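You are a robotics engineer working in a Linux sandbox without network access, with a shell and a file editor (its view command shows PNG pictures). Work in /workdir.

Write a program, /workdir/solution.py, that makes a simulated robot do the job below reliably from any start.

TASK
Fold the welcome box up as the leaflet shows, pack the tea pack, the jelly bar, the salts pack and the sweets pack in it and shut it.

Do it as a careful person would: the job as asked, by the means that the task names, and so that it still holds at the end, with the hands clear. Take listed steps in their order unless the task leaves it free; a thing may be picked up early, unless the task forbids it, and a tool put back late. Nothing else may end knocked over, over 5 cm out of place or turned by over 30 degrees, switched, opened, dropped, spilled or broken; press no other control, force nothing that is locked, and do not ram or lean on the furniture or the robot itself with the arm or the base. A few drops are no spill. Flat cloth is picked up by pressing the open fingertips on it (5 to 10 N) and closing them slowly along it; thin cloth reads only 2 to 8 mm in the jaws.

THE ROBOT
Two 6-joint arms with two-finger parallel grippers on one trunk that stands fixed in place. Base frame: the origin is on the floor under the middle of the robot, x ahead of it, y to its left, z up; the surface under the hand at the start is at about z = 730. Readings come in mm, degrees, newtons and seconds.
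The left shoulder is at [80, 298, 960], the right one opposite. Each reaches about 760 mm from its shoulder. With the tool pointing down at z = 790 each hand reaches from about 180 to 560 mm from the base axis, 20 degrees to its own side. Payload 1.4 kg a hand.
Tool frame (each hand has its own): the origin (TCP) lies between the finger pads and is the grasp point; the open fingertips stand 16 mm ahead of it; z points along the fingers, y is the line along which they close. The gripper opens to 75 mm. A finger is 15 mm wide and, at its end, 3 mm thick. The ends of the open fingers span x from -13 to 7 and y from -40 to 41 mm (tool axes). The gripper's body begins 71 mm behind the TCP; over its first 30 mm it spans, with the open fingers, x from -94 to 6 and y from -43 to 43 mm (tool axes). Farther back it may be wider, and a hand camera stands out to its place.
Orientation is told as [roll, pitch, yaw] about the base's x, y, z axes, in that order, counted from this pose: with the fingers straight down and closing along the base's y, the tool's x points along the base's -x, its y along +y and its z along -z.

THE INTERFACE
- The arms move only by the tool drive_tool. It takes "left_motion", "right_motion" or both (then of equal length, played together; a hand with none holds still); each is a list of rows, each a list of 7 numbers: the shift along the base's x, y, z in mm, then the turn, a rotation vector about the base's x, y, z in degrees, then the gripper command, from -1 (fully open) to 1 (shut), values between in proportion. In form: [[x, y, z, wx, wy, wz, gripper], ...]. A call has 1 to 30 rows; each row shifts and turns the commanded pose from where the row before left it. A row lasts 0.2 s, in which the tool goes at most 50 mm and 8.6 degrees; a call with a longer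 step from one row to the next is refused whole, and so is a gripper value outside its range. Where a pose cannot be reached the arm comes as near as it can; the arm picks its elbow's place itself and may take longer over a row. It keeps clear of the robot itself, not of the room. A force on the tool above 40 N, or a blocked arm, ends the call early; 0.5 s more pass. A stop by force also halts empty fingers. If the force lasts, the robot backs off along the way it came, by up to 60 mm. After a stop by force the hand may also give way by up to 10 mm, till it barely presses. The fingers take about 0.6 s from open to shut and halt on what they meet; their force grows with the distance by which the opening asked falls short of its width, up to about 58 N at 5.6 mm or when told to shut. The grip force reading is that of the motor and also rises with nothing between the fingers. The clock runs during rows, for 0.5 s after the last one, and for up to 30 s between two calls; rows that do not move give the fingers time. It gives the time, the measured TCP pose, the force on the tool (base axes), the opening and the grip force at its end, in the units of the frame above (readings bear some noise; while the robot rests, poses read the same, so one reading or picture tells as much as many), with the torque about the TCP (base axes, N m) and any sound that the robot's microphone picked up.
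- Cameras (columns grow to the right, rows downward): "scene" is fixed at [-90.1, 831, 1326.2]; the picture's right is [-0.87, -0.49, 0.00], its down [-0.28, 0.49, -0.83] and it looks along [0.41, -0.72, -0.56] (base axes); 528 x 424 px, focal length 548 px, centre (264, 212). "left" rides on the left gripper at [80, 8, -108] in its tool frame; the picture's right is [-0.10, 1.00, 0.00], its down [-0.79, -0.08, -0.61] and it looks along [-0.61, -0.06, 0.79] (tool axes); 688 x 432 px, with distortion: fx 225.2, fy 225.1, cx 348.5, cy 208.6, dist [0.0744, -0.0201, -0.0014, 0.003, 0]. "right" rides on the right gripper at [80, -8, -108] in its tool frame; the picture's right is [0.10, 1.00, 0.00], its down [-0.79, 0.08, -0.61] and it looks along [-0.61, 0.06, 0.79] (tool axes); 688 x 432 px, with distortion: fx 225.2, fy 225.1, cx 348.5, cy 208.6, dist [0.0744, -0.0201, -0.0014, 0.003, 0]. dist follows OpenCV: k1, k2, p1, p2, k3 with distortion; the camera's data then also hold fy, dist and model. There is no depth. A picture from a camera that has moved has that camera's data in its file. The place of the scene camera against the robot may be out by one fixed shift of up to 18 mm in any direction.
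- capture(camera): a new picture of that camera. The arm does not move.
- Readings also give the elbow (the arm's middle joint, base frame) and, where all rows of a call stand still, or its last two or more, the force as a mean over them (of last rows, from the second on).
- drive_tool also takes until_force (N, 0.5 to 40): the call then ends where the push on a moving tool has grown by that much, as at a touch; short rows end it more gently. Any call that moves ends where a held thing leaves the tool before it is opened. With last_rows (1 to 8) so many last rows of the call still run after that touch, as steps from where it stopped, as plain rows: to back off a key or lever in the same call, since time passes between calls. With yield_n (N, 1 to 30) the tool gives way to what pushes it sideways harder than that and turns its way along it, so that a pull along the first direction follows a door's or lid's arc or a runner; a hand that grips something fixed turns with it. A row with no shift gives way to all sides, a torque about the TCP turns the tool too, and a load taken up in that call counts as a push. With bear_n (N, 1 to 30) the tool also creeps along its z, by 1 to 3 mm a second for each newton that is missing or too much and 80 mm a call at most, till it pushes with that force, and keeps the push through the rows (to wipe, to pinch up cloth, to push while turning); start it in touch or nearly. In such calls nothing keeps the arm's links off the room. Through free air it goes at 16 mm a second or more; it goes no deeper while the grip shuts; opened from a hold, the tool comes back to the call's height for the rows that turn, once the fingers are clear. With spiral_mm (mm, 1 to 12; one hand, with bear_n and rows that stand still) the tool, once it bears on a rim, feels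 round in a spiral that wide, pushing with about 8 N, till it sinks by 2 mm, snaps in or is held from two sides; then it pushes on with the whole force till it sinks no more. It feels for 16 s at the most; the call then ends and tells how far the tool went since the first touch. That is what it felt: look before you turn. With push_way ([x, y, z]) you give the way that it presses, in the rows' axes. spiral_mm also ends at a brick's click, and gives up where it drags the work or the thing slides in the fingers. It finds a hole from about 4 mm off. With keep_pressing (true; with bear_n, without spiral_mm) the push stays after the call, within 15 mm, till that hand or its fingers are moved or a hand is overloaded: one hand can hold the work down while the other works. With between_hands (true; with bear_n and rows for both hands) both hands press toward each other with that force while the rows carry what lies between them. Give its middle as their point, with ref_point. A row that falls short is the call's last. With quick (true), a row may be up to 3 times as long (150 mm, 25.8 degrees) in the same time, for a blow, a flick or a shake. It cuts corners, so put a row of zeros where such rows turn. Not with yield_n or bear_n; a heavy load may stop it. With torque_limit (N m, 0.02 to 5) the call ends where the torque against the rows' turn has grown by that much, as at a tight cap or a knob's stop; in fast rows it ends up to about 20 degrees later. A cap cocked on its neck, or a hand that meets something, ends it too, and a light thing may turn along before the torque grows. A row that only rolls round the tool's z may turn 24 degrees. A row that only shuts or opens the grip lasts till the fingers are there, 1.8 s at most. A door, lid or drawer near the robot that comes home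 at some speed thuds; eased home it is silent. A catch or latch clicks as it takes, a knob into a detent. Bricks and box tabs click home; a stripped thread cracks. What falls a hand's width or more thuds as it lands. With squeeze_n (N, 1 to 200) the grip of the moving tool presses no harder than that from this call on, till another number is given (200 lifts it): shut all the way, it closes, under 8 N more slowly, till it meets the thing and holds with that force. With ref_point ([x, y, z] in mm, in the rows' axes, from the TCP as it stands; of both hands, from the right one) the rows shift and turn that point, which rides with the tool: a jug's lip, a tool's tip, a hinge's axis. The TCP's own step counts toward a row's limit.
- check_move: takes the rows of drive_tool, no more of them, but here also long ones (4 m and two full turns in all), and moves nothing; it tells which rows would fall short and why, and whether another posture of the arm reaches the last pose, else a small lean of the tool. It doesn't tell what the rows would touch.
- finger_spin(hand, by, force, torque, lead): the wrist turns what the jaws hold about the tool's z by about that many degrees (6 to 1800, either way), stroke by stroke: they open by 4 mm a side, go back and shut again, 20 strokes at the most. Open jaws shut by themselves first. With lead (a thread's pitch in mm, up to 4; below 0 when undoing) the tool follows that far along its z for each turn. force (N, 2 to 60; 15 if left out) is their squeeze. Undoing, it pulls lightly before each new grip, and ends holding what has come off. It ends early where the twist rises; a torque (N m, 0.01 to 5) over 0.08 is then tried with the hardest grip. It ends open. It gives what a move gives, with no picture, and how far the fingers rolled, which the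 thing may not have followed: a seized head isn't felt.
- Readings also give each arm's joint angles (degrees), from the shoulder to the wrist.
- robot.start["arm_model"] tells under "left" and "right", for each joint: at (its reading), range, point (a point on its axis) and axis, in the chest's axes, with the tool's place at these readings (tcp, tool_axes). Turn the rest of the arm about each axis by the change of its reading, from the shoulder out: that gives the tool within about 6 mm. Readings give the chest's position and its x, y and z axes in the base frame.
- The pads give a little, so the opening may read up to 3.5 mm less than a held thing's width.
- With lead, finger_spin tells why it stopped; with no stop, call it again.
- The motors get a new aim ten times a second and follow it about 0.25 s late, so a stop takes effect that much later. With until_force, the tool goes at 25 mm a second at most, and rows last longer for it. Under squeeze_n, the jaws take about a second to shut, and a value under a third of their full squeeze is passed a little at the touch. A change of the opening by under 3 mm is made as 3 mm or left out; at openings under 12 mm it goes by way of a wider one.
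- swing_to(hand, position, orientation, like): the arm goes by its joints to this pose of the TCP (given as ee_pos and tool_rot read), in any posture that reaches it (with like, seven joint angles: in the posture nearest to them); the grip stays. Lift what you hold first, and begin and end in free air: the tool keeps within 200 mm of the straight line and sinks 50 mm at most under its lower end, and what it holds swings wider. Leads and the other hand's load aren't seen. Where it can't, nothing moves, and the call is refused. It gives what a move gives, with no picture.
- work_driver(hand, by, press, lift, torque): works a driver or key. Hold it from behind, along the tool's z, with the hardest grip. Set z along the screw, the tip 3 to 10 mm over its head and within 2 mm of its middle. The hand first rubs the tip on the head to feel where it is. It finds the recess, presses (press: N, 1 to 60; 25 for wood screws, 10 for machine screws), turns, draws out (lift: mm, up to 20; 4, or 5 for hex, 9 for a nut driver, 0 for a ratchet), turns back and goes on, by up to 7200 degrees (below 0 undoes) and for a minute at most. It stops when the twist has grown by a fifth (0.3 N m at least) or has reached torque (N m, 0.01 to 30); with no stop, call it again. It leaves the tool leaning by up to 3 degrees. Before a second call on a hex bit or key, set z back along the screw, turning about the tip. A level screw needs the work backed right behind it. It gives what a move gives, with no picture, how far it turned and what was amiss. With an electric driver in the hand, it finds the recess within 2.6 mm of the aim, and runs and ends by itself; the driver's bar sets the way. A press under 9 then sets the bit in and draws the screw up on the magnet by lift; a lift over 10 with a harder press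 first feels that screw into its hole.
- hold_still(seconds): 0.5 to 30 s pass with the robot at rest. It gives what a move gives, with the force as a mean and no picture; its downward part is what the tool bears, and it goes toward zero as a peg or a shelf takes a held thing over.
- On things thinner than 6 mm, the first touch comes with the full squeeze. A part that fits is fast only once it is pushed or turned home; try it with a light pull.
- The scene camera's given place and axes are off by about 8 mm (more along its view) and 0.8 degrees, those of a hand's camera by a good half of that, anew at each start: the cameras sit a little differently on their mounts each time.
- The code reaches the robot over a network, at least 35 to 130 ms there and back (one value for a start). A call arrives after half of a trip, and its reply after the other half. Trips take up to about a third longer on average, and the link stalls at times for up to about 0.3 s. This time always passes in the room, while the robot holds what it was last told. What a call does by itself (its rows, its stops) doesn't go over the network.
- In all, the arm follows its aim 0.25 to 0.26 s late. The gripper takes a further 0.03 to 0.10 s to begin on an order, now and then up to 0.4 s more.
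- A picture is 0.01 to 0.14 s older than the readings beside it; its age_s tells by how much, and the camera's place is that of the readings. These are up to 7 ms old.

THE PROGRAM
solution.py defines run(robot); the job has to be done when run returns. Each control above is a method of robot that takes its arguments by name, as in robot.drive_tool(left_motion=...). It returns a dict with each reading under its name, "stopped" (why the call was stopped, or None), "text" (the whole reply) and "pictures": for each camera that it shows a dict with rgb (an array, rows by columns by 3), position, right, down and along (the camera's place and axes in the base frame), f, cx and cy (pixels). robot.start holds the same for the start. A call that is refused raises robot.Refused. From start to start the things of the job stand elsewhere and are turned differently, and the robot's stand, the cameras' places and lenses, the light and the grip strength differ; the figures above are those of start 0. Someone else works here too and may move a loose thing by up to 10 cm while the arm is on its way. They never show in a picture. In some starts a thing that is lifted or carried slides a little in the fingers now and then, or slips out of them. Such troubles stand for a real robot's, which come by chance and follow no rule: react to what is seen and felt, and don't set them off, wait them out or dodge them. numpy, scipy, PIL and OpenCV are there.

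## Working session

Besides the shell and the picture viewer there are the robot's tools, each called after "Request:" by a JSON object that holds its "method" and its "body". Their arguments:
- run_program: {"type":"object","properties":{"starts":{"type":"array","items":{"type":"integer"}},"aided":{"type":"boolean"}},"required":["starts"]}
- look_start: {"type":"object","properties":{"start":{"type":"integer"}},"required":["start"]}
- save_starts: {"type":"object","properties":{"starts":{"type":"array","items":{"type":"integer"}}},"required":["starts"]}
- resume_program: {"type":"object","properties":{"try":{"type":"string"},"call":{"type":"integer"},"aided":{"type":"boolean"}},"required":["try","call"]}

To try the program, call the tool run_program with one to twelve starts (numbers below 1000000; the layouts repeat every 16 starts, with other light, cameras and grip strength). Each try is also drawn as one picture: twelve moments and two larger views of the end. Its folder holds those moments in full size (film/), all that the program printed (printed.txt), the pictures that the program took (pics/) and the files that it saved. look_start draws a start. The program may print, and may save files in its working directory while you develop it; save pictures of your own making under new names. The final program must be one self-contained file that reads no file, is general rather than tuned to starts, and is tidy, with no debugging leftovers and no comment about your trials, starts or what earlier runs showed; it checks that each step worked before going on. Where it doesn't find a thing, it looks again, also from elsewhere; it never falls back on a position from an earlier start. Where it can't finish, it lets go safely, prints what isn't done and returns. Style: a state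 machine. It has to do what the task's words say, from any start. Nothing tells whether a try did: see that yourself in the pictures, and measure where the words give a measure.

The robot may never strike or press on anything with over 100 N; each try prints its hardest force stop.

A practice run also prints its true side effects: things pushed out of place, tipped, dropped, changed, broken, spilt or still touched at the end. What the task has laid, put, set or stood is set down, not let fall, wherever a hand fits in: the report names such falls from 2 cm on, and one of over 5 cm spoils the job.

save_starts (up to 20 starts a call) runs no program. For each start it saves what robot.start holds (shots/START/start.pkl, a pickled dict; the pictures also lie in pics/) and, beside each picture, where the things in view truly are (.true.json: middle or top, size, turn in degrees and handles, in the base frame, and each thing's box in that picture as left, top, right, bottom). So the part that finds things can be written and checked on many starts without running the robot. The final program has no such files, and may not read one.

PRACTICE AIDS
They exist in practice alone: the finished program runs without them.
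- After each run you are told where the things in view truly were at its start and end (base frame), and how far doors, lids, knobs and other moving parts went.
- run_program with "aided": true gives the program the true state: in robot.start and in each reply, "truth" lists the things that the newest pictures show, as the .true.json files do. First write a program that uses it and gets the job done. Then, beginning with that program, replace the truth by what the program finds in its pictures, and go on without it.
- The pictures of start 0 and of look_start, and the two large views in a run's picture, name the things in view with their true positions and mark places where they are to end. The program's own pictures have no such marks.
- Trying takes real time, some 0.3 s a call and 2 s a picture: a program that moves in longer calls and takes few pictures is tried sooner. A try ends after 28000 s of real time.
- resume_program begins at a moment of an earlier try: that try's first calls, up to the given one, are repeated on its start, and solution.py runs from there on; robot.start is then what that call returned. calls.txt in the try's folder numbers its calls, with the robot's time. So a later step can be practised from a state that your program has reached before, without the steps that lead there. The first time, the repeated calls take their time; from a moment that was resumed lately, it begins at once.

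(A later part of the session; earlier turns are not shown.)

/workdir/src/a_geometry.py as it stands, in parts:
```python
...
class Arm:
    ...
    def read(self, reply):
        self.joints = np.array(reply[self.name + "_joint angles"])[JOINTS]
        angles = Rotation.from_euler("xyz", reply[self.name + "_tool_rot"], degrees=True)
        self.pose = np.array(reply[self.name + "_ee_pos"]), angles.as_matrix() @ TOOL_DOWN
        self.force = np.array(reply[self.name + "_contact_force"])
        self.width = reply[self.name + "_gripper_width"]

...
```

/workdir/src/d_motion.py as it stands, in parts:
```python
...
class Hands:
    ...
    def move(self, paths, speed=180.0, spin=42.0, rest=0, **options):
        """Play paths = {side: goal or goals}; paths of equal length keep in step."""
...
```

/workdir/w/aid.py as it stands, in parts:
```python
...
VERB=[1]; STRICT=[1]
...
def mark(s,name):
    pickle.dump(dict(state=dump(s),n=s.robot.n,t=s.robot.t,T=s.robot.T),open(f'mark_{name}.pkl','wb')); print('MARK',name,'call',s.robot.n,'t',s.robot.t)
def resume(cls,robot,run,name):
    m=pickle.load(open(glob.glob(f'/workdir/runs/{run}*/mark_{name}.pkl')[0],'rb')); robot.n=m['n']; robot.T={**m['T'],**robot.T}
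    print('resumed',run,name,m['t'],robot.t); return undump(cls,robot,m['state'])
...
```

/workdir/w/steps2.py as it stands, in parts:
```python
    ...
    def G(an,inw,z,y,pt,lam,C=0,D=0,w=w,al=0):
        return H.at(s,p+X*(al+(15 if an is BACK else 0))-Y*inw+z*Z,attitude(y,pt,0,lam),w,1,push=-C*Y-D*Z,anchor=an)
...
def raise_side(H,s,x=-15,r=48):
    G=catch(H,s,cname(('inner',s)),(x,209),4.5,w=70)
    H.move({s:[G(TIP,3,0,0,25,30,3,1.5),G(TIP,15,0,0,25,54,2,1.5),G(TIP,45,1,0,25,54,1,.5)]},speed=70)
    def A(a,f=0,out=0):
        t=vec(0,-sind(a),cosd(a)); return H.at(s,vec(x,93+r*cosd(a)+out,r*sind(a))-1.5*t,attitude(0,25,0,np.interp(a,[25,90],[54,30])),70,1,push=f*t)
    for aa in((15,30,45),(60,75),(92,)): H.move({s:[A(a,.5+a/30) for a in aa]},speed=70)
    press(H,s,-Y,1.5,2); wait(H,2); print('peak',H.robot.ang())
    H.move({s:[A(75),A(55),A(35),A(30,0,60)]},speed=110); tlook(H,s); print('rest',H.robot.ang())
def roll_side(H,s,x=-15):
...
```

Request:
{"method": "resume_program", "body": {"try": "033_start13", "call": 87, "aided": true}}

```text
start 13: the program ran to its end; ended at 198 s after 28 calls; force stops 1, the hardest at 40 N; side effects: welcome box right inner is still touched; picture: runs/035_start13/film.png
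truly, at the start (base frame, mm): welcome box middle [361.0, -5.0, 731.0], turned -91.0 degrees; tea pack middle [442.0, 287.0, 738.0], turned -10.0 degrees; welcome box inside top [365.0, -6.0, 732.0], turned -91.0 degrees; jelly bar middle [342.0, 247.0, 738.0], turned -78.0 degrees; salts pack middle [350.0, -344.0, 738.0], turned 119.0 degrees; sweets pack middle [513.0, -325.0, 738.0], turned 50.0 degrees; welcome box right wall top middle [358.0, -158.0, 731.0], turned to 0.0 degrees (shut 90.0, open 0.0); welcome box right outer wall middle [359.0, -127.0, 731.0], turned to -0.0 degrees (shut 90.0, open 0.0); welcome box right inner wall middle [358.0, -189.0, 731.0], turned to 0.0 degrees (shut 90.0, open 0.0); welcome box right back ear middle [442.0, -122.0, 731.0], turned to 0.0 degrees (shut 90.0, open 0.0); welcome box right front ear middle [276.0, -120.0, 731.0], turned to -0.0 degrees (shut 90.0, open 0.0); welcome box left front ear middle [280.0, 111.0, 731.0], turned to -0.0 degrees (shut 90.0, open 0.0); welcome box left outer wall middle [363.0, 116.0, 731.0], turned to -0.0 degrees (shut 90.0, open 0.0); welcome box left wall top middle [363.0, 147.0, 731.0], turned to 0.0 degrees (shut 90.0, open 0.0); welcome box left inner wall middle [364.0, 178.0, 731.0], turned to 0.0 degrees (shut 90.0, open 0.0); welcome box back wall middle [445.0, -7.0, 731.0], turned to -0.0 degrees (shut 90.0, open 0.0)
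truly, at the end (base frame, mm): welcome box middle [395.0, -7.0, 732.0], turned -103.0 degrees; tea pack middle [453.0, 377.0, 738.0], turned -11.0 degrees; welcome box inside top [398.0, -8.0, 733.0], turned -103.0 degrees; jelly bar middle [342.0, 379.0, 738.0], turned -78.0 degrees; salts pack middle [350.0, -344.0, 738.0], turned 119.0 degrees; sweets pack middle [513.0, -325.0, 738.0], turned 50.0 degrees; welcome box right inner wall middle [355.0, -186.0, 741.0], turned to 2.6 degrees (shut 90.0, open 0.0); welcome box right wall top middle [361.0, -156.0, 736.0], turned to 2.8 degrees (shut 90.0, open 0.0); welcome box front wall middle [333.0, 6.0, 760.0], turned to 74.7 degrees (shut 90.0, open 0.0); welcome box right outer wall middle [368.0, -126.0, 734.0], turned to 4.1 degrees (shut 90.0, open 0.0); welcome box back wall middle [462.0, -23.0, 756.0], turned to 62.8 degrees (shut 90.0, open 0.0); welcome box left outer wall middle [421.0, 112.0, 732.0], turned to 0.5 degrees (shut 90.0, open 0.0); welcome box right front ear middle [336.0, -91.0, 765.0], turned to 82.2 degrees (shut 90.0, open 0.0); welcome box left front ear middle [358.0, 119.0, 758.0], turned to -1.1 degrees (shut 90.0, open 0.0); welcome box right back ear middle [420.0, -109.0, 767.0], turned to 84.6 degrees (shut 90.0, open 0.0); welcome box left back ear middle [487.0, 90.0, 755.0], turned to -1.2 degrees (shut 90.0, open 0.0)
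truly, parts that move: welcome box right wall top turns from 90 (shut) to 0 (open) degrees: 0 at the start, 0 to 2.8 on the way, 2.8 at the end; welcome box right outer wall turns from 90 (shut) to 0 (open) degrees: -0 at the start, -0 to 4.1 on the way, 4.1 at the end; welcome box right inner wall turns from 90 (shut) to 0 (open) degrees: 0 at the start, -0.1 to 2.6 on the way, 2.6 at the end; welcome box right back ear turns from 90 (shut) to 0 (open) degrees: 0 at the start, 0 to 150.9 on the way, 84.6 at the end; welcome box right front ear turns from 90 (shut) to 0 (open) degrees: -0 at the start, -0 to 146.9 on the way, 82.2 at the end; welcome box left front ear turns from 90 (shut) to 0 (open) degrees: -0 at the start, -1.1 to -0 on the way, -1.1 at the end; welcome box left outer wall turns from 90 (shut) to 0 (open) degrees: -0 at the start, -0 to 0.6 on the way, 0.5 at the end; welcome box left wall top turns from 90 (shut) to 0 (open) degrees: 0 at the start, 0 to 0.5 on the way, 0.5 at the end
```

```bash
cd /workdir; cat runs/035_start13/out.txt | cut -c1-200
```

```text
resumed 033_start13 f2 150.7 150.8
88 l(-14 29 112) e(1 1 2) F(0 0 -2) B(395 -8 0)-13 RFE=10 FW=82 BW=69 RBE=11 LFE=-1
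89  look l 153/202 d (1 3 1) P (396 -6 730 -12) FW~82 BW~70 RFE~10 RBE~12 RLW~-19 | B(395 -8 0)-13 RFE=10 FW=82 BW=69 RBE=11 LFE=-1
90 l(-20 33 -1) e(-4 6 -3) F(0 -1 14) B(394 -8 0)-13 FW=82 RFE=10 BW=69 LOW=1 LFE=-1 ROW=1 LBE=-1
91  look r 230/347 d (0 0 0) P (396 -6 730 -12) FW~82 BW~70 RFE~10 RBE~11 RLW~-20 ROW~2 | B(394 -8 0)-13 FW=82 RFE=10 BW=69 LOW=1 LFE=-1 ROW=1 LBE=-1
92 r(-91 157 52) e(5 4 5) F(1 -1 1) [lF(1 0 13)] B(394 -8 0)-13 FW=82 RFE=10 BW=69 LOW=1 LFE=-1 LBE=-1 ROW=1
93 r(-76 127 16) e(0 0 1) F(0 0 1) [lF(-1 -1 14)] B(394 -8 0)-13 RFE=10 FW=82 ROW=1 BW=69 LOW=1 LFE=-1 LBE=-1
94 r(-39 125 22) e(-1 0 1) F(0 -1 0) [lF(1 0 14)] B(394 -8 0)-13 RFE=35 ROW=1 FW=82 BW=69 LFE=-1 RBE=11 LBE=-1
95 r(-18 89 28) e(1 4 5) F(-1 -1 0) [lF(0 0 13)] B(394 -8 0)-13 RFE=91 ROW=1 FW=82 RBE=11 BW=69 LFE=-1 LBE=-1
96 r(-43 59 23) e(-10 3 2) F(1 0 0) [lF(0 0 13)] B(394 -8 0)-13 RFE=147 FW=75 ROW=1 BW=69 LFE=-1 RBE=11 LBE=-1
98 r(-10 119 69) e(-3 1 -2) F(0 0 -1) [lF(2 0 14)] B(394 -8 0)-13 FW=75 RFE=82 ROW=1 RBE=11 BW=69 LFE=-1 LBE=-1
ear RFE extra 0 peak [146.9, 74.7, 69.1] rest B(394 -8 0)-13 FW=75 RFE=82 ROW=1 RBE=11 BW=69 LFE=-1 LBE=-1
99 r(94 161 40) e(-3 1 1) F(-1 0 0) [lF(-1 0 11)] B(394 -8 0)-13 FW=75 RBE=11 BW=69 LFE=-1 RLW=-18 LBE=-1
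100 r(82 130 11) e(3 -4 1) F(-1 0 0) [lF(0 0 14)] B(394 -8 0)-13 RBE=11 FW=75 BW=69 ROW=1 LFE=-1 RLW=-18 LBE=-1
101 r(80 128 11) e(4 -6 1) F(1 -1 1) [lF(0 0 12)] B(394 -8 0)-13 RBE=11 FW=75 ROW=1 BW=69 LFE=-1 RLW=-18 LBE=-1
102 r(79 128 11) e(4 -6 2) F(1 -2 3) [lF(0 -1 14)] B(394 -8 0)-13 RBE=11 FW=75 ROW=1 BW=69 LFE=-1 RLW=-18 LBE=-1
103 r(40 125 22) e(-3 1 -1) F(2 -1 0) [lF(0 0 13)] B(394 -8 0)-13 RBE=33 FW=75 BW=70 LFE=-1 RFE=82 RLW=-18
104 r(24 91 33) e(0 3 2) F(0 0 0) [lF(1 0 14)] B(394 -8 0)-13 RBE=89 FW=75 RFE=82 BW=71 LFE=-1 RLW=-18
105 r(46 57 35) e(9 1 9) F(-1 0 0) [lF(0 -1 14)] B(394 -8 0)-13 RBE=151 FW=75 BW=63 RFE=82 RLW=-18 LFE=-1
107 r(11 120 78) e(-2 0 -2) F(0 0 0) [lF(1 1 13)] B(394 -8 0)-13 FW=75 RBE=85 RFE=82 BW=63 LFE=-1 RLW=-18
ear RBE extra 0 peak [150.9, 74.7, 62.8] rest B(394 -8 0)-13 FW=75 RBE=85 RFE=82 BW=63 LFE=-1 RLW=-18
108 r(-13 214 128) e(-2 1 -2) F(0 0 0) w60.5 [lF(0 0 14)] B(394 -8 0)-13 FW=75 BW=63 LFE=-1 LBE=-1 RFE=82 RBE=85
109  look r 201/248 d (1 2 1) P (396 -6 731 -12) FW~75 BW~63 RFE~82 RBE~85 RLW~-20 ROW~2 | B(394 -8 0)-13 FW=75 BW=63 LFE=-1 LBE=-1 RFE=82 RBE=85
MARK e call 109 t 187.7
110 r(-2 217 29) e(-2 2 -1) F(-2 0 -1) w70.3 [lF(0 -1 12)] B(394 -8 0)-13 FW=75 BW=63 LFE=-1 RFE=82 RBE=85 LBE=-1
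111  look r 112/164 d (3 -1 -1) P (396 -6 731 -12) FW~75 BW~63 RFE~82 RBE~85 RLW~-20 | B(394 -8 0)-13 FW=75 BW=63 LFE=-1 RFE=82 RBE=85 LBE=-1
112 r(-5 207 7) e(-4 3 -3) F(-1 -3 0) w70.8 [lF(1 1 14)] B(394 -7 0)-13 RIW=1 RWT=2 FW=75 ROW=1 RFE=82 BW=63 LFE=-1 RBE=85 LBE=-1
113 r(-18 207 0) e(-3 3 0) F(-2 -5 6) w70.8 [lF(0 0 12)] B(394 -7 0)-13 RIW=2 RWT=2 FW=75 RFE=82 BW=63 LFE=-1 RBE=85 LBE=-1
catch RIW 5.7 5.0
 !!  stopped in row 8 (right hand): the force on the tool passed its limit at 40 N (the readings are from after the stop); the commanded pose is now the measured one  off [66, 31]
  at stop [('(-15 28 4)', '(0 -1 -1)'), ('(-14 193 1)', '(1 0 0)')] B(395 -7 1)-13/1 RIW=3 RWT=3 FW=75 ROW=4 BW=63 RFE=82 LFE=-1 RBE=85 LBE=-1
  after ['(0 0 0)', '(-1 0 0)']
Trouble stop ['run:9', 'raise_side:138', 'move:87']
```

```bash
cd /workdir; python - <<'E'
s=open('w/steps2.py').read()
s=s.replace("H.move({s:[G(TIP,3,0,0,25,30,3,1.5),G(TIP,15,0,0,25,54,2,1.5),G(TIP,45,1,0,25,54,1,.5)]},speed=70)","H.move({s:[G(TIP,0,3,0,25,28,3.5),G(TIP,6,5,0,25,54,2)]},speed=70); H.move({s:[G(TIP,45,6,0,25,54,1)]},speed=70)")
open('w/steps2.py','w').write(s)
E
cat > solution.py <<'E'
import sys; sys.path.insert(0,'/workdir/w')
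from steps2 import *
@main
def run(robot,st):
    H=resume(Hands,robot,'035_start13','e'); VERB[0]=1
    s,o=RIGHT,LEFT
    raise_side(H,s); mark(H,'s1'); roll_side(H,s); mark(H,'s2')
E
```

```text
(no output)
```

Request:
{"method": "resume_program", "body": {"try": "035_start13", "call": 109, "aided": true}}

```text
start 13: the program ran to its end; ended at 221 s after 21 calls; force stops 0; side effects: welcome box is still touched; welcome box right front ear is still touched; welcome box right inner is still touched; picture: runs/036_start13/film.png
truly, at the start (base frame, mm): welcome box middle [361.0, -5.0, 731.0], turned -91.0 degrees; tea pack middle [442.0, 287.0, 738.0], turned -10.0 degrees; welcome box inside top [365.0, -6.0, 732.0], turned -91.0 degrees; jelly bar middle [342.0, 247.0, 738.0], turned -78.0 degrees; salts pack middle [350.0, -344.0, 738.0], turned 119.0 degrees; sweets pack middle [513.0, -325.0, 738.0], turned 50.0 degrees; welcome box right wall top middle [358.0, -158.0, 731.0], turned to 0.0 degrees (shut 90.0, open 0.0); welcome box right outer wall middle [359.0, -127.0, 731.0], turned to -0.0 degrees (shut 90.0, open 0.0); welcome box right inner wall middle [358.0, -189.0, 731.0], turned to 0.0 degrees (shut 90.0, open 0.0); welcome box right back ear middle [442.0, -122.0, 731.0], turned to 0.0 degrees (shut 90.0, open 0.0); welcome box right front ear middle [276.0, -120.0, 731.0], turned to -0.0 degrees (shut 90.0, open 0.0); welcome box left front ear middle [280.0, 111.0, 731.0], turned to -0.0 degrees (shut 90.0, open 0.0); welcome box left outer wall middle [363.0, 116.0, 731.0], turned to -0.0 degrees (shut 90.0, open 0.0); welcome box left wall top middle [363.0, 147.0, 731.0], turned to 0.0 degrees (shut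 90.0, open 0.0); welcome box left inner wall middle [364.0, 178.0, 731.0], turned to 0.0 degrees (shut 90.0, open 0.0); welcome box back wall middle [445.0, -7.0, 731.0], turned to -0.0 degrees (shut 90.0, open 0.0)
truly, at the end (base frame, mm): welcome box middle [394.0, -5.0, 750.0], turned -104.0 degrees; tea pack middle [453.0, 377.0, 738.0], turned -11.0 degrees; welcome box inside top [398.0, -5.0, 751.0], turned -104.0 degrees; jelly bar middle [342.0, 379.0, 738.0], turned -78.0 degrees; salts pack middle [350.0, -344.0, 738.0], turned 119.0 degrees; sweets pack middle [513.0, -325.0, 738.0], turned 50.0 degrees; welcome box right wall top middle [371.0, -95.0, 824.0], turned to 2.6 degrees (shut 90.0, open 0.0); welcome box right outer wall middle [371.0, -94.0, 793.0], turned to 80.4 degrees (shut 90.0, open 0.0); welcome box right front ear middle [327.0, -77.0, 799.0], turned to 85.2 degrees (shut 90.0, open 0.0); welcome box right inner wall middle [372.0, -89.0, 853.0], turned to 9.1 degrees (shut 90.0, open 0.0); welcome box front wall middle [328.0, 16.0, 775.0], turned to 62.9 degrees (shut 90.0, open 0.0); welcome box right back ear middle [421.0, -100.0, 799.0], turned to 87.3 degrees (shut 90.0, open 0.0); welcome box back wall middle [464.0, -19.0, 773.0], turned to 57.3 degrees (shut 90.0, open 0.0); welcome box left outer wall middle [424.0, 112.0, 733.0], turned to 5.3 degrees (shut 90.0, open 0.0); welcome box left front ear middle [357.0, 127.0, 756.0], turned to -0.4 degrees (shut 90.0, open 0.0); welcome box left back ear middle [491.0, 92.0, 754.0], turned to 0.1 degrees (shut 90.0, open 0.0)
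truly, parts that move: welcome box right wall top turns from 90 (shut) to 0 (open) degrees: 0 at the start, -12.8 to 6.1 on the way, 2.6 at the end; welcome box right outer wall turns from 90 (shut) to 0 (open) degrees: -0 at the start, -0 to 125.6 on the way, 80.4 at the end; welcome box right inner wall turns from 90 (shut) to 0 (open) degrees: 0 at the start, -20.9 to 9.1 on the way, 9.1 at the end; welcome box right back ear turns from 90 (shut) to 0 (open) degrees: 0 at the start, 0 to 150.9 on the way, 87.3 at the end; welcome box right front ear turns from 90 (shut) to 0 (open) degrees: -0 at the start, -0 to 156.7 on the way, 85.2 at the end; welcome box left front ear turns from 90 (shut) to 0 (open) degrees: -0 at the start, -1.1 to -0 on the way, -0.4 at the end; welcome box left outer wall turns from 90 (shut) to 0 (open) degrees: -0 at the start, -0 to 5.3 on the way, 5.3 at the end; welcome box left wall top turns from 90 (shut) to 0 (open) degrees: 0 at the start, 0 to 0.5 on the way, 0.5 at the end
```

```bash
cd /workdir; cat runs/036_start13/out.txt | cut -c1-200
```

```text
resumed 035_start13 e 187.7 187.8
110 r(-3 218 29) e(-3 2 -1) F(-1 0 0) w70.3 [lF(1 -1 12)] B(394 -8 0)-13 FW=75 BW=63 LFE=-1 RFE=82 RBE=85 LBE=-1
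111  look r 116/163 d (3 -1 -1) P (396 -6 731 -12) FW~75 BW~63 RFE~82 RBE~85 RLW~-20 | B(394 -8 0)-13 FW=75 BW=63 LFE=-1 RFE=82 RBE=85 LBE=-1
112 r(-5 207 8) e(-4 3 -2) F(0 -3 0) w70.8 [lF(0 0 15)] B(394 -7 0)-13 RIW=1 RWT=2 FW=75 ROW=2 RFE=82 BW=63 LFE=-1 RBE=85 LBE=-1
113 r(-18 207 0) e(-2 2 0) F(0 -2 2) w70.8 [lF(0 1 14)] B(394 -7 0)-13 RIW=2 RWT=2 FW=75 RFE=82 BW=63 LFE=-1 RBE=85 LBE=-1
catch RIW 6.5 5.1
114 r(-17 202 6) e(-1 1 1) F(0 -1 2) w70.6 [lF(0 0 14)] B(394 -7 0)-13 RIW=2 FW=75 RWT=2 ROW=4 BW=63 LFE=-1 RFE=82 LBE=-1 RBE=85
115 r(-17 164 5) e(-2 0 -1) F(-1 -1 0) w70.6 [lF(2 0 15)] B(394 -7 0)-13 RIW=6 RWT=6 ROW=11 FW=75 RFE=82 RBE=85 BW=63 LFE=-1 LBE=-1
116 r(-14 123 36) e(2 5 3) F(0 -2 -2) w70.6 [lF(0 0 14)] B(394 -7 0)-13 RWT=1 RIW=1 RFE=82 ROW=50 FW=75 RBE=85 BW=63 LFE=-1 LBE=-1
117 r(-15 96 52) e(2 11 6) F(0 -1 -2) w70.6 [lF(0 1 13)] B(394 -7 0)-13 RIW=1 RWT=1 FW=75 RFE=88 ROW=86 RBE=88 BW=63 LFE=-1 LBE=-1
118 r(-15 83 53) e(2 10 5) F(-2 -3 -1) w70.6 [lF(0 -1 14)] B(394 -7 0)-13 RIW=1 RWT=1 FW=75 ROW=100 RFE=125 RBE=111 BW=63 LFE=-1 LBE=-1
peak B(394 -7 0)-13 RIW=1 RWT=1 FW=75 ROW=100 RFE=125 RBE=111 BW=63 LFE=-1 LBE=-1
120 r(-15 196 22) e(0 0 0) F(0 0 1) w70.3 [lF(-1 1 14)] B(394 -7 0)-13 RIW=1 RWT=1 FW=74 ROW=49 BW=63 LFE=-1 RFE=82 RBE=85 LBE=-1
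121  look r 78/194 d (2 -1 1) P (396 -5 731 -12) FW~74 BW~63 RFE~82 RBE~85 RLW~-20 ROW~49 | B(394 -7 0)-13 RIW=1 RWT=1 FW=74 ROW=49 BW=63 LFE=-1 RFE=82 RBE=85 LBE=-1
rest B(394 -7 0)-13 RIW=1 RWT=1 FW=74 ROW=49 BW=63 LFE=-1 RFE=82 RBE=85 LBE=-1
MARK s1 call 121 t 206.2
122 r(-16 133 19) e(-2 -4 1) F(-4 -7 6) w12.0 [lF(0 0 12)] B(395 -6 0)-13 RWT=-2 RIW=-2 ROW=36 RFE=82 FW=74 RBE=85 BW=63 LFE=-1 LBE=-1
123 r(-19 91 42) e(-3 5 2) F(-1 -1 -1) w55.0 [lF(0 0 13)] B(395 -6 0)-13 RWT=-6 RIW=-9 RFE=92 ROW=91 FW=74 RBE=91 BW=63 LFE=-1 LBE=-1
124 r(-21 90 40) e(-5 5 0) F(-2 -1 0) w52.1 [lF(0 0 14)] B(395 -6 0)-13 RWT=-6 RIW=-9 RFE=100 ROW=93 FW=74 RBE=96 BW=63 LFE=-1 LBE=-1
125 r(-18 83 33) e(-1 11 3) F(-2 -2 2) w44.2 [lF(0 0 13)] B(395 -6 0)-13 RWT=-5 ROW=105 RIW=-8 RFE=131 FW=71 RBE=122 BW=63 LFE=-1 LBE=-1
126 r(-17 80 25) e(1 14 6) F(-2 -1 3) w32.4 [lF(1 0 12)] B(395 -6 0)-13 RWT=-11 ROW=123 RIW=-21 RFE=157 FW=67 RBE=148 BW=62 LFE=-1 LBE=-1
127 r(-17 71 26) e(3 23 10) F(0 3 6) w32.4 [lF(0 0 14)] B(395 -6 0)-13 RWT=-13 ROW=126 RIW=-20 RFE=154 FW=64 RBE=150 BW=60 LFE=-1 LBE=-1
128 r(-17 71 26) e(3 23 10) F(-2 3 6) w32.4 [lF(0 -1 14)] B(395 -6 0)-13 RWT=-13 ROW=126 RIW=-20 RFE=152 FW=62 RBE=149 BW=59 LFE=-1 LBE=-1
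pinched B(395 -6 0)-13 RWT=-13 ROW=126 RIW=-20 RFE=152 FW=62 RBE=149 BW=59 LFE=-1 LBE=-1
129 r(-21 107 73) e(-8 -11 -23) F(0 1 -11) w32.4 [lF(-1 3 21)] B(394 -5 19)-14/9 RWT=3 ROW=80 RFE=85 RIW=9 FW=63 RBE=87 BW=57 LOW=5
130  look r 92/208 d (-8 -8 -7) P (396 -5 731 -12) FW~63 BW~57 LOW~5 RFE~85 RBE~87 RLW~-20 ROW~81 RWT~3 RIW~9 | B(394 -5 19)-14/9 RWT=3 ROW=80 RFE=85 RIW=9 FW=63 RBE=87 BW=57 LOW=5
rest B(394 -5 19)-14/9 RWT=3 ROW=80 RFE=85 RIW=9 FW=63 RBE=87 BW=57 LOW=5
MARK s2 call 130 t 220.3
```

```bash
cd /workdir; ls; ls w src; wc -l src/*.py w/*.py; cat src/a_geometry.py src/b_carton.py
```

```text
pics
runs
shots
solution.py
src
start0
w
src:
a_geometry.py
b_carton.py
c_vision.py
d_motion.py

w:
__pycache__
aid.py
cal.pkl
dev.py
film.py
fit3.pkl
geo.py
leaf.png
lib.py
scenes0.png
scenes1.png
sh.py
sheet.py
show.sh
steps.py
steps2.py
summ.py
t.png
t1.py
t10.py
t11.py
t12.py
t2.png
t2.py
t3.py
t4.py
t5.py
t6.py
t7.py
t8.py
t9.py
vis0.py
  106 src/a_geometry.py
  110 src/b_carton.py
  287 src/c_vision.py
  158 src/d_motion.py
   93 w/aid.py
  102 w/dev.py
    6 w/film.py
   17 w/geo.py
   16 w/lib.py
   11 w/sh.py
   13 w/sheet.py
  171 w/steps.py
  160 w/steps2.py
   10 w/summ.py
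   13 w/t1.py
   13 w/t10.py
   11 w/t11.py
   21 w/t12.py
   16 w/t2.py
   17 w/t3.py
   19 w/t4.py
   22 w/t5.py
   33 w/t6.py
   20 w/t7.py
   24 w/t8.py
   17 w/t9.py
   82 w/vis0.py
 1568 total
import cv2
import numpy as np
from scipy import ndimage
from scipy.spatial.transform import Rotation

LEFT, RIGHT = 1, -1
SIDES = (LEFT, RIGHT)
NAME = {LEFT: "left", RIGHT: "right"}
X, Y, Z = np.eye(3)
TOOL_DOWN = np.diag([-1.0, 1.0, -1.0])


class Trouble(Exception):
    """A step can't be finished."""


# ----------------------------------------------------------------------------- geometry

def vec(*values):
    return np.array(values, float)


def sind(angle):
    return np.sin(np.radians(angle))


def cosd(angle):
    return np.cos(np.radians(angle))


def wrap(angle, period=360.0):
    return (angle + period / 2) % period - period / 2


def turn(vector):
    """Rotation matrix of a rotation vector in degrees."""
    return cv2.Rodrigues(np.radians(np.asarray(vector, float)))[0]


def turn_vector(matrix):
    return Rotation.from_matrix(matrix).as_rotvec(degrees=True)


def attitude(yaw=0.0, pitch=0.0, ahead=0.0, out=0.0):
    """Axes of the left tool: pitched toward its camera, turned by yaw, then leaning to +x and +y."""
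    return turn((-out, ahead, 0)) @ turn(yaw * Z) @ turn(-pitch * Y) @ TOOL_DOWN


# ----------------------------------------------------------------------------- arm

JOINTS = [0, 1, 3, 4, 5, 6]
OPEN = 75.0
TIP, SEEN_TIP = vec(6.5, 0, 14.5), vec(7, 0, 12.5)
STIFFNESS = np.radians(vec(80, 80, 80, 10, 10, 10)) * 1000


class Arm:
    """Kinematics of one arm, its latest readings and what it was last told."""

    def __init__(self, side, start):
        self.side, self.name = side, NAME[side]
        model, chest = start["arm_model"][self.name], np.array(start["chest position"])
        self.zero = np.array(model["at"])[JOINTS]
        self.limits = np.array(model["range"])[JOINTS]
        self.points = np.array(model["point"])[JOINTS] + chest
        axes = np.array(model["axis"])[JOINTS]
        self.axes = axes / np.linalg.norm(axes, axis=1)[:, None]
        self.home = np.array(model["tcp"]) + chest
        self.home_axes = Rotation.from_matrix(np.array(model["tool_axes"]).T).as_matrix()
        self.read(start)
        self.told, self.told_width = self.pose, self.width

    def read(self, reply):
        self.joints = np.array(reply[self.name + "_joint angles"])[JOINTS]
        angles = Rotation.from_euler("xyz", reply[self.name + "_tool_rot"], degrees=True)
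        self.pose = np.array(reply[self.name + "_ee_pos"]), angles.as_matrix() @ TOOL_DOWN
        self.force = np.array(reply[self.name + "_contact_force"])
        self.width = reply[self.name + "_gripper_width"]

    def chain(self, joints):
        """TCP, tool axes, and the axis and a point of each joint."""
        frame, shift, axes, points = np.eye(3), np.zeros(3), [], []
        for axis, point, angle in zip(self.axes, self.points, joints - self.zero):
            axes.append(frame @ axis)
            points.append(frame @ point + shift)
            frame = frame @ turn(axis * angle)
            shift = points[-1] - frame @ point
        return frame @ self.home + shift, frame @ self.home_axes, np.array(axes), np.array(points)

    def solve(self, tcp, frame, joints):
        """Joint angles for a pose, from a nearby guess, and how far they miss it."""
        weight = vec(1, 1, 1, 3, 3, 3)
        for _ in range(40):
            at, at_frame, axes, points = self.chain(joints)
            miss = np.r_[tcp - at, turn_vector(frame @ at_frame.T)] * weight
            if np.abs(miss).max() < 0.1:
                break
            jac = np.vstack([np.radians(np.cross(axes, at - points)).T, axes.T]) * weight[:, None]
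            step = np.linalg.solve(jac.T @ jac + 0.05 * np.eye(6), jac.T @ miss)
            joints = np.clip(joints + step * min(1, 20 / np.abs(step).max()), *self.limits.T)
        return joints, np.linalg.norm(miss)

    def sag_levers(self, joints):
        """Level distance (in units of 100 mm) of the hand's weight from each joint's axis."""
        tcp, frame, axes, points = self.chain(joints)
        return np.sum(np.cross(tcp + frame @ vec(-35, 0, -110) - points, -Z) * axes, axis=1) / 100


# ----------------------------------------------------------------------------- the carton

CARD = 1.6
BASE_X, BASE_Y, WALL = 56.0, 93.0, 57.0


def both_halves(half):
    return half + [(x, -y) for x, y in reversed(half)]


def die_line():
    """name: (parent, point on its crease, direction away from the crease, outline), all as lying flat.

    The carton's frame lies in the middle of its base, x toward the lid and y to the left.
    """
    panels = {
        "base": (None, None, None, both_halves([(-56, 93), (56, 93)])),
        "front": ("base", (-56, 0), -X, both_halves([(-112.7, 11), (-112.7, 90.5), (-56, 90.5)])),
        "back": ("base", (56, 0), X, both_halves([(56, 90.5), (113, 90.5)])),
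        "lid": ("back", (113, 0), X, both_halves([(113, 85), (222.6, 85)])),
        "tuck": ("lid", (222.6, 0), X, both_halves([(222.6, 80.3), (255, 80.3), (265, 77.6), (272.6, 70), (275.3, 60)])),
    }
    ear = [(58, 90.5), (61, 140.5), (95.7, 140.5), (109.7, 116), (111.7, 90.5)]
    for side in SIDES:
        for name, parent, crease, outline in (
            ("front ear", "front", 90.5, [(-x, y) for x, y in ear]),
            ("back ear", "back", 90.5, ear),
            ("wing", "lid", 85, [(116, 85), (117, 92), (121, 100), (128, 109), (140, 119.5), (161, 132.8),
                                 (202.3, 132.8), (219, 85)]),
            ("outer", "base", 93, [(-56, 93), (-56, 150), (56, 150), (56, 93)]),
            ("top", ("outer", side), 150, [(-53, 150), (-53, 155), (53, 155), (53, 150)]),
            ("inner", ("top", side), 155, [(-53, 155), (-50, 209), (-18, 209), (18, 209), (50, 209), (53, 155)]),
        ):
            panels[name, side] = (parent, (0, side * crease), side * Y, [(x, side * y) for x, y in outline])
    return panels


PANELS = die_line()
CREASES = [name for name in PANELS if name != "base"]


def lineage(name):
    return [] if name == "base" else lineage(PANELS[name][0]) + [name]


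def fold(place, angles):
    """Frame (axes, origin) of each panel, for a carton at place = (x, y, z, yaw)."""
    frames = {"base": (turn(place[3] * Z), place[:3])}
    for name, angle in zip(CREASES, angles):
        parent, point, away, _ = PANELS[name]
        axes, origin = frames[parent]
        point, bend = vec(*point, 0), turn(np.cross(away, Z) * angle)
        frames[name] = axes @ bend, origin + axes @ (point - bend @ point)
    return frames


def crease_line(frames, name):
    _, point, away, _ = PANELS[name]
    axes, origin = frames[name]
    return axes @ np.cross(away, Z), origin + axes @ vec(*point, 0)


def edge_samples(step=4.0):
    """Points along all edges: their panel, place, outward direction, and whether the edge is a cut one."""
    rows = []
    for index, (name, (_, _, _, outline)) in enumerate(PANELS.items()):
        corners = np.array(outline, float)
        for a, b in zip(corners, np.roll(corners, -1, axis=0)):
            length = np.linalg.norm(b - a)
            along = (b - a) / length
            normal = vec(along[1], -along[0])
            normal *= np.sign(normal @ (a - corners.mean(axis=0)))
            for distance in np.arange(2.5, length - 2.4, step):
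                point = a + along * distance
                if name == "front" and point[0] < -100 and abs(point[1]) < 13:
                    continue
                if name[0] == "inner" and abs(point[1]) > 208 and 16 < abs(point[0]) < 41:
                    continue
                rows.append((index, *point, *normal, 0))
    for x in (-37, -33, -29, -25, -21, 21, 25, 29, 33, 37):
        for side in SIDES:
            rows += [(0, x, side * 85, 0, side, 1), (0, x, side * 89.5, 0, -side, 1)]
    rows = np.array(rows)
    flat = np.zeros(len(rows))
    return rows[:, 0].astype(int), np.c_[rows[:, 1:3], flat], np.c_[rows[:, 3:5], flat], rows[:, 5] > 0


EDGE_PANEL, EDGE_POINT, EDGE_NORMAL, EDGE_SLOT = edge_samples()
MOVED_BY = np.array([[crease in lineage(name) for crease in CREASES] for name in PANELS])


def first_hit(frames, eye, points, skip=None):
    """How far along the rays from eye to points the nearest panel lies (1 = at the point, inf = none)."""
    nearest = np.full(len(points), np.inf)
    for index, (name, (_, _, _, outline)) in enumerate(PANELS.items()):
        axes, origin = frames[name]
        start, rays = (eye - origin) @ axes, (points - eye) @ axes
        share = -start[2] / np.where(np.abs(rays[:, 2]) < 1e-9, 1e-9, rays[:, 2])
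        spots = start[:2] + rays[:, :2] * share[:, None]
        corners = np.array(outline, float)
        sides = np.roll(corners, -1, axis=0) - corners
        offsets = spots[:, None] - corners
        sense = sides[:, 0] * offsets[..., 1] - sides[:, 1] * offsets[..., 0]
        inside = ((sense >= 0).all(axis=1) | (sense <= 0).all(axis=1)) & (share > 0)
        if skip is not None:
            inside &= skip != index
        nearest = np.where(inside, np.minimum(nearest, share), nearest)
    return nearest
```

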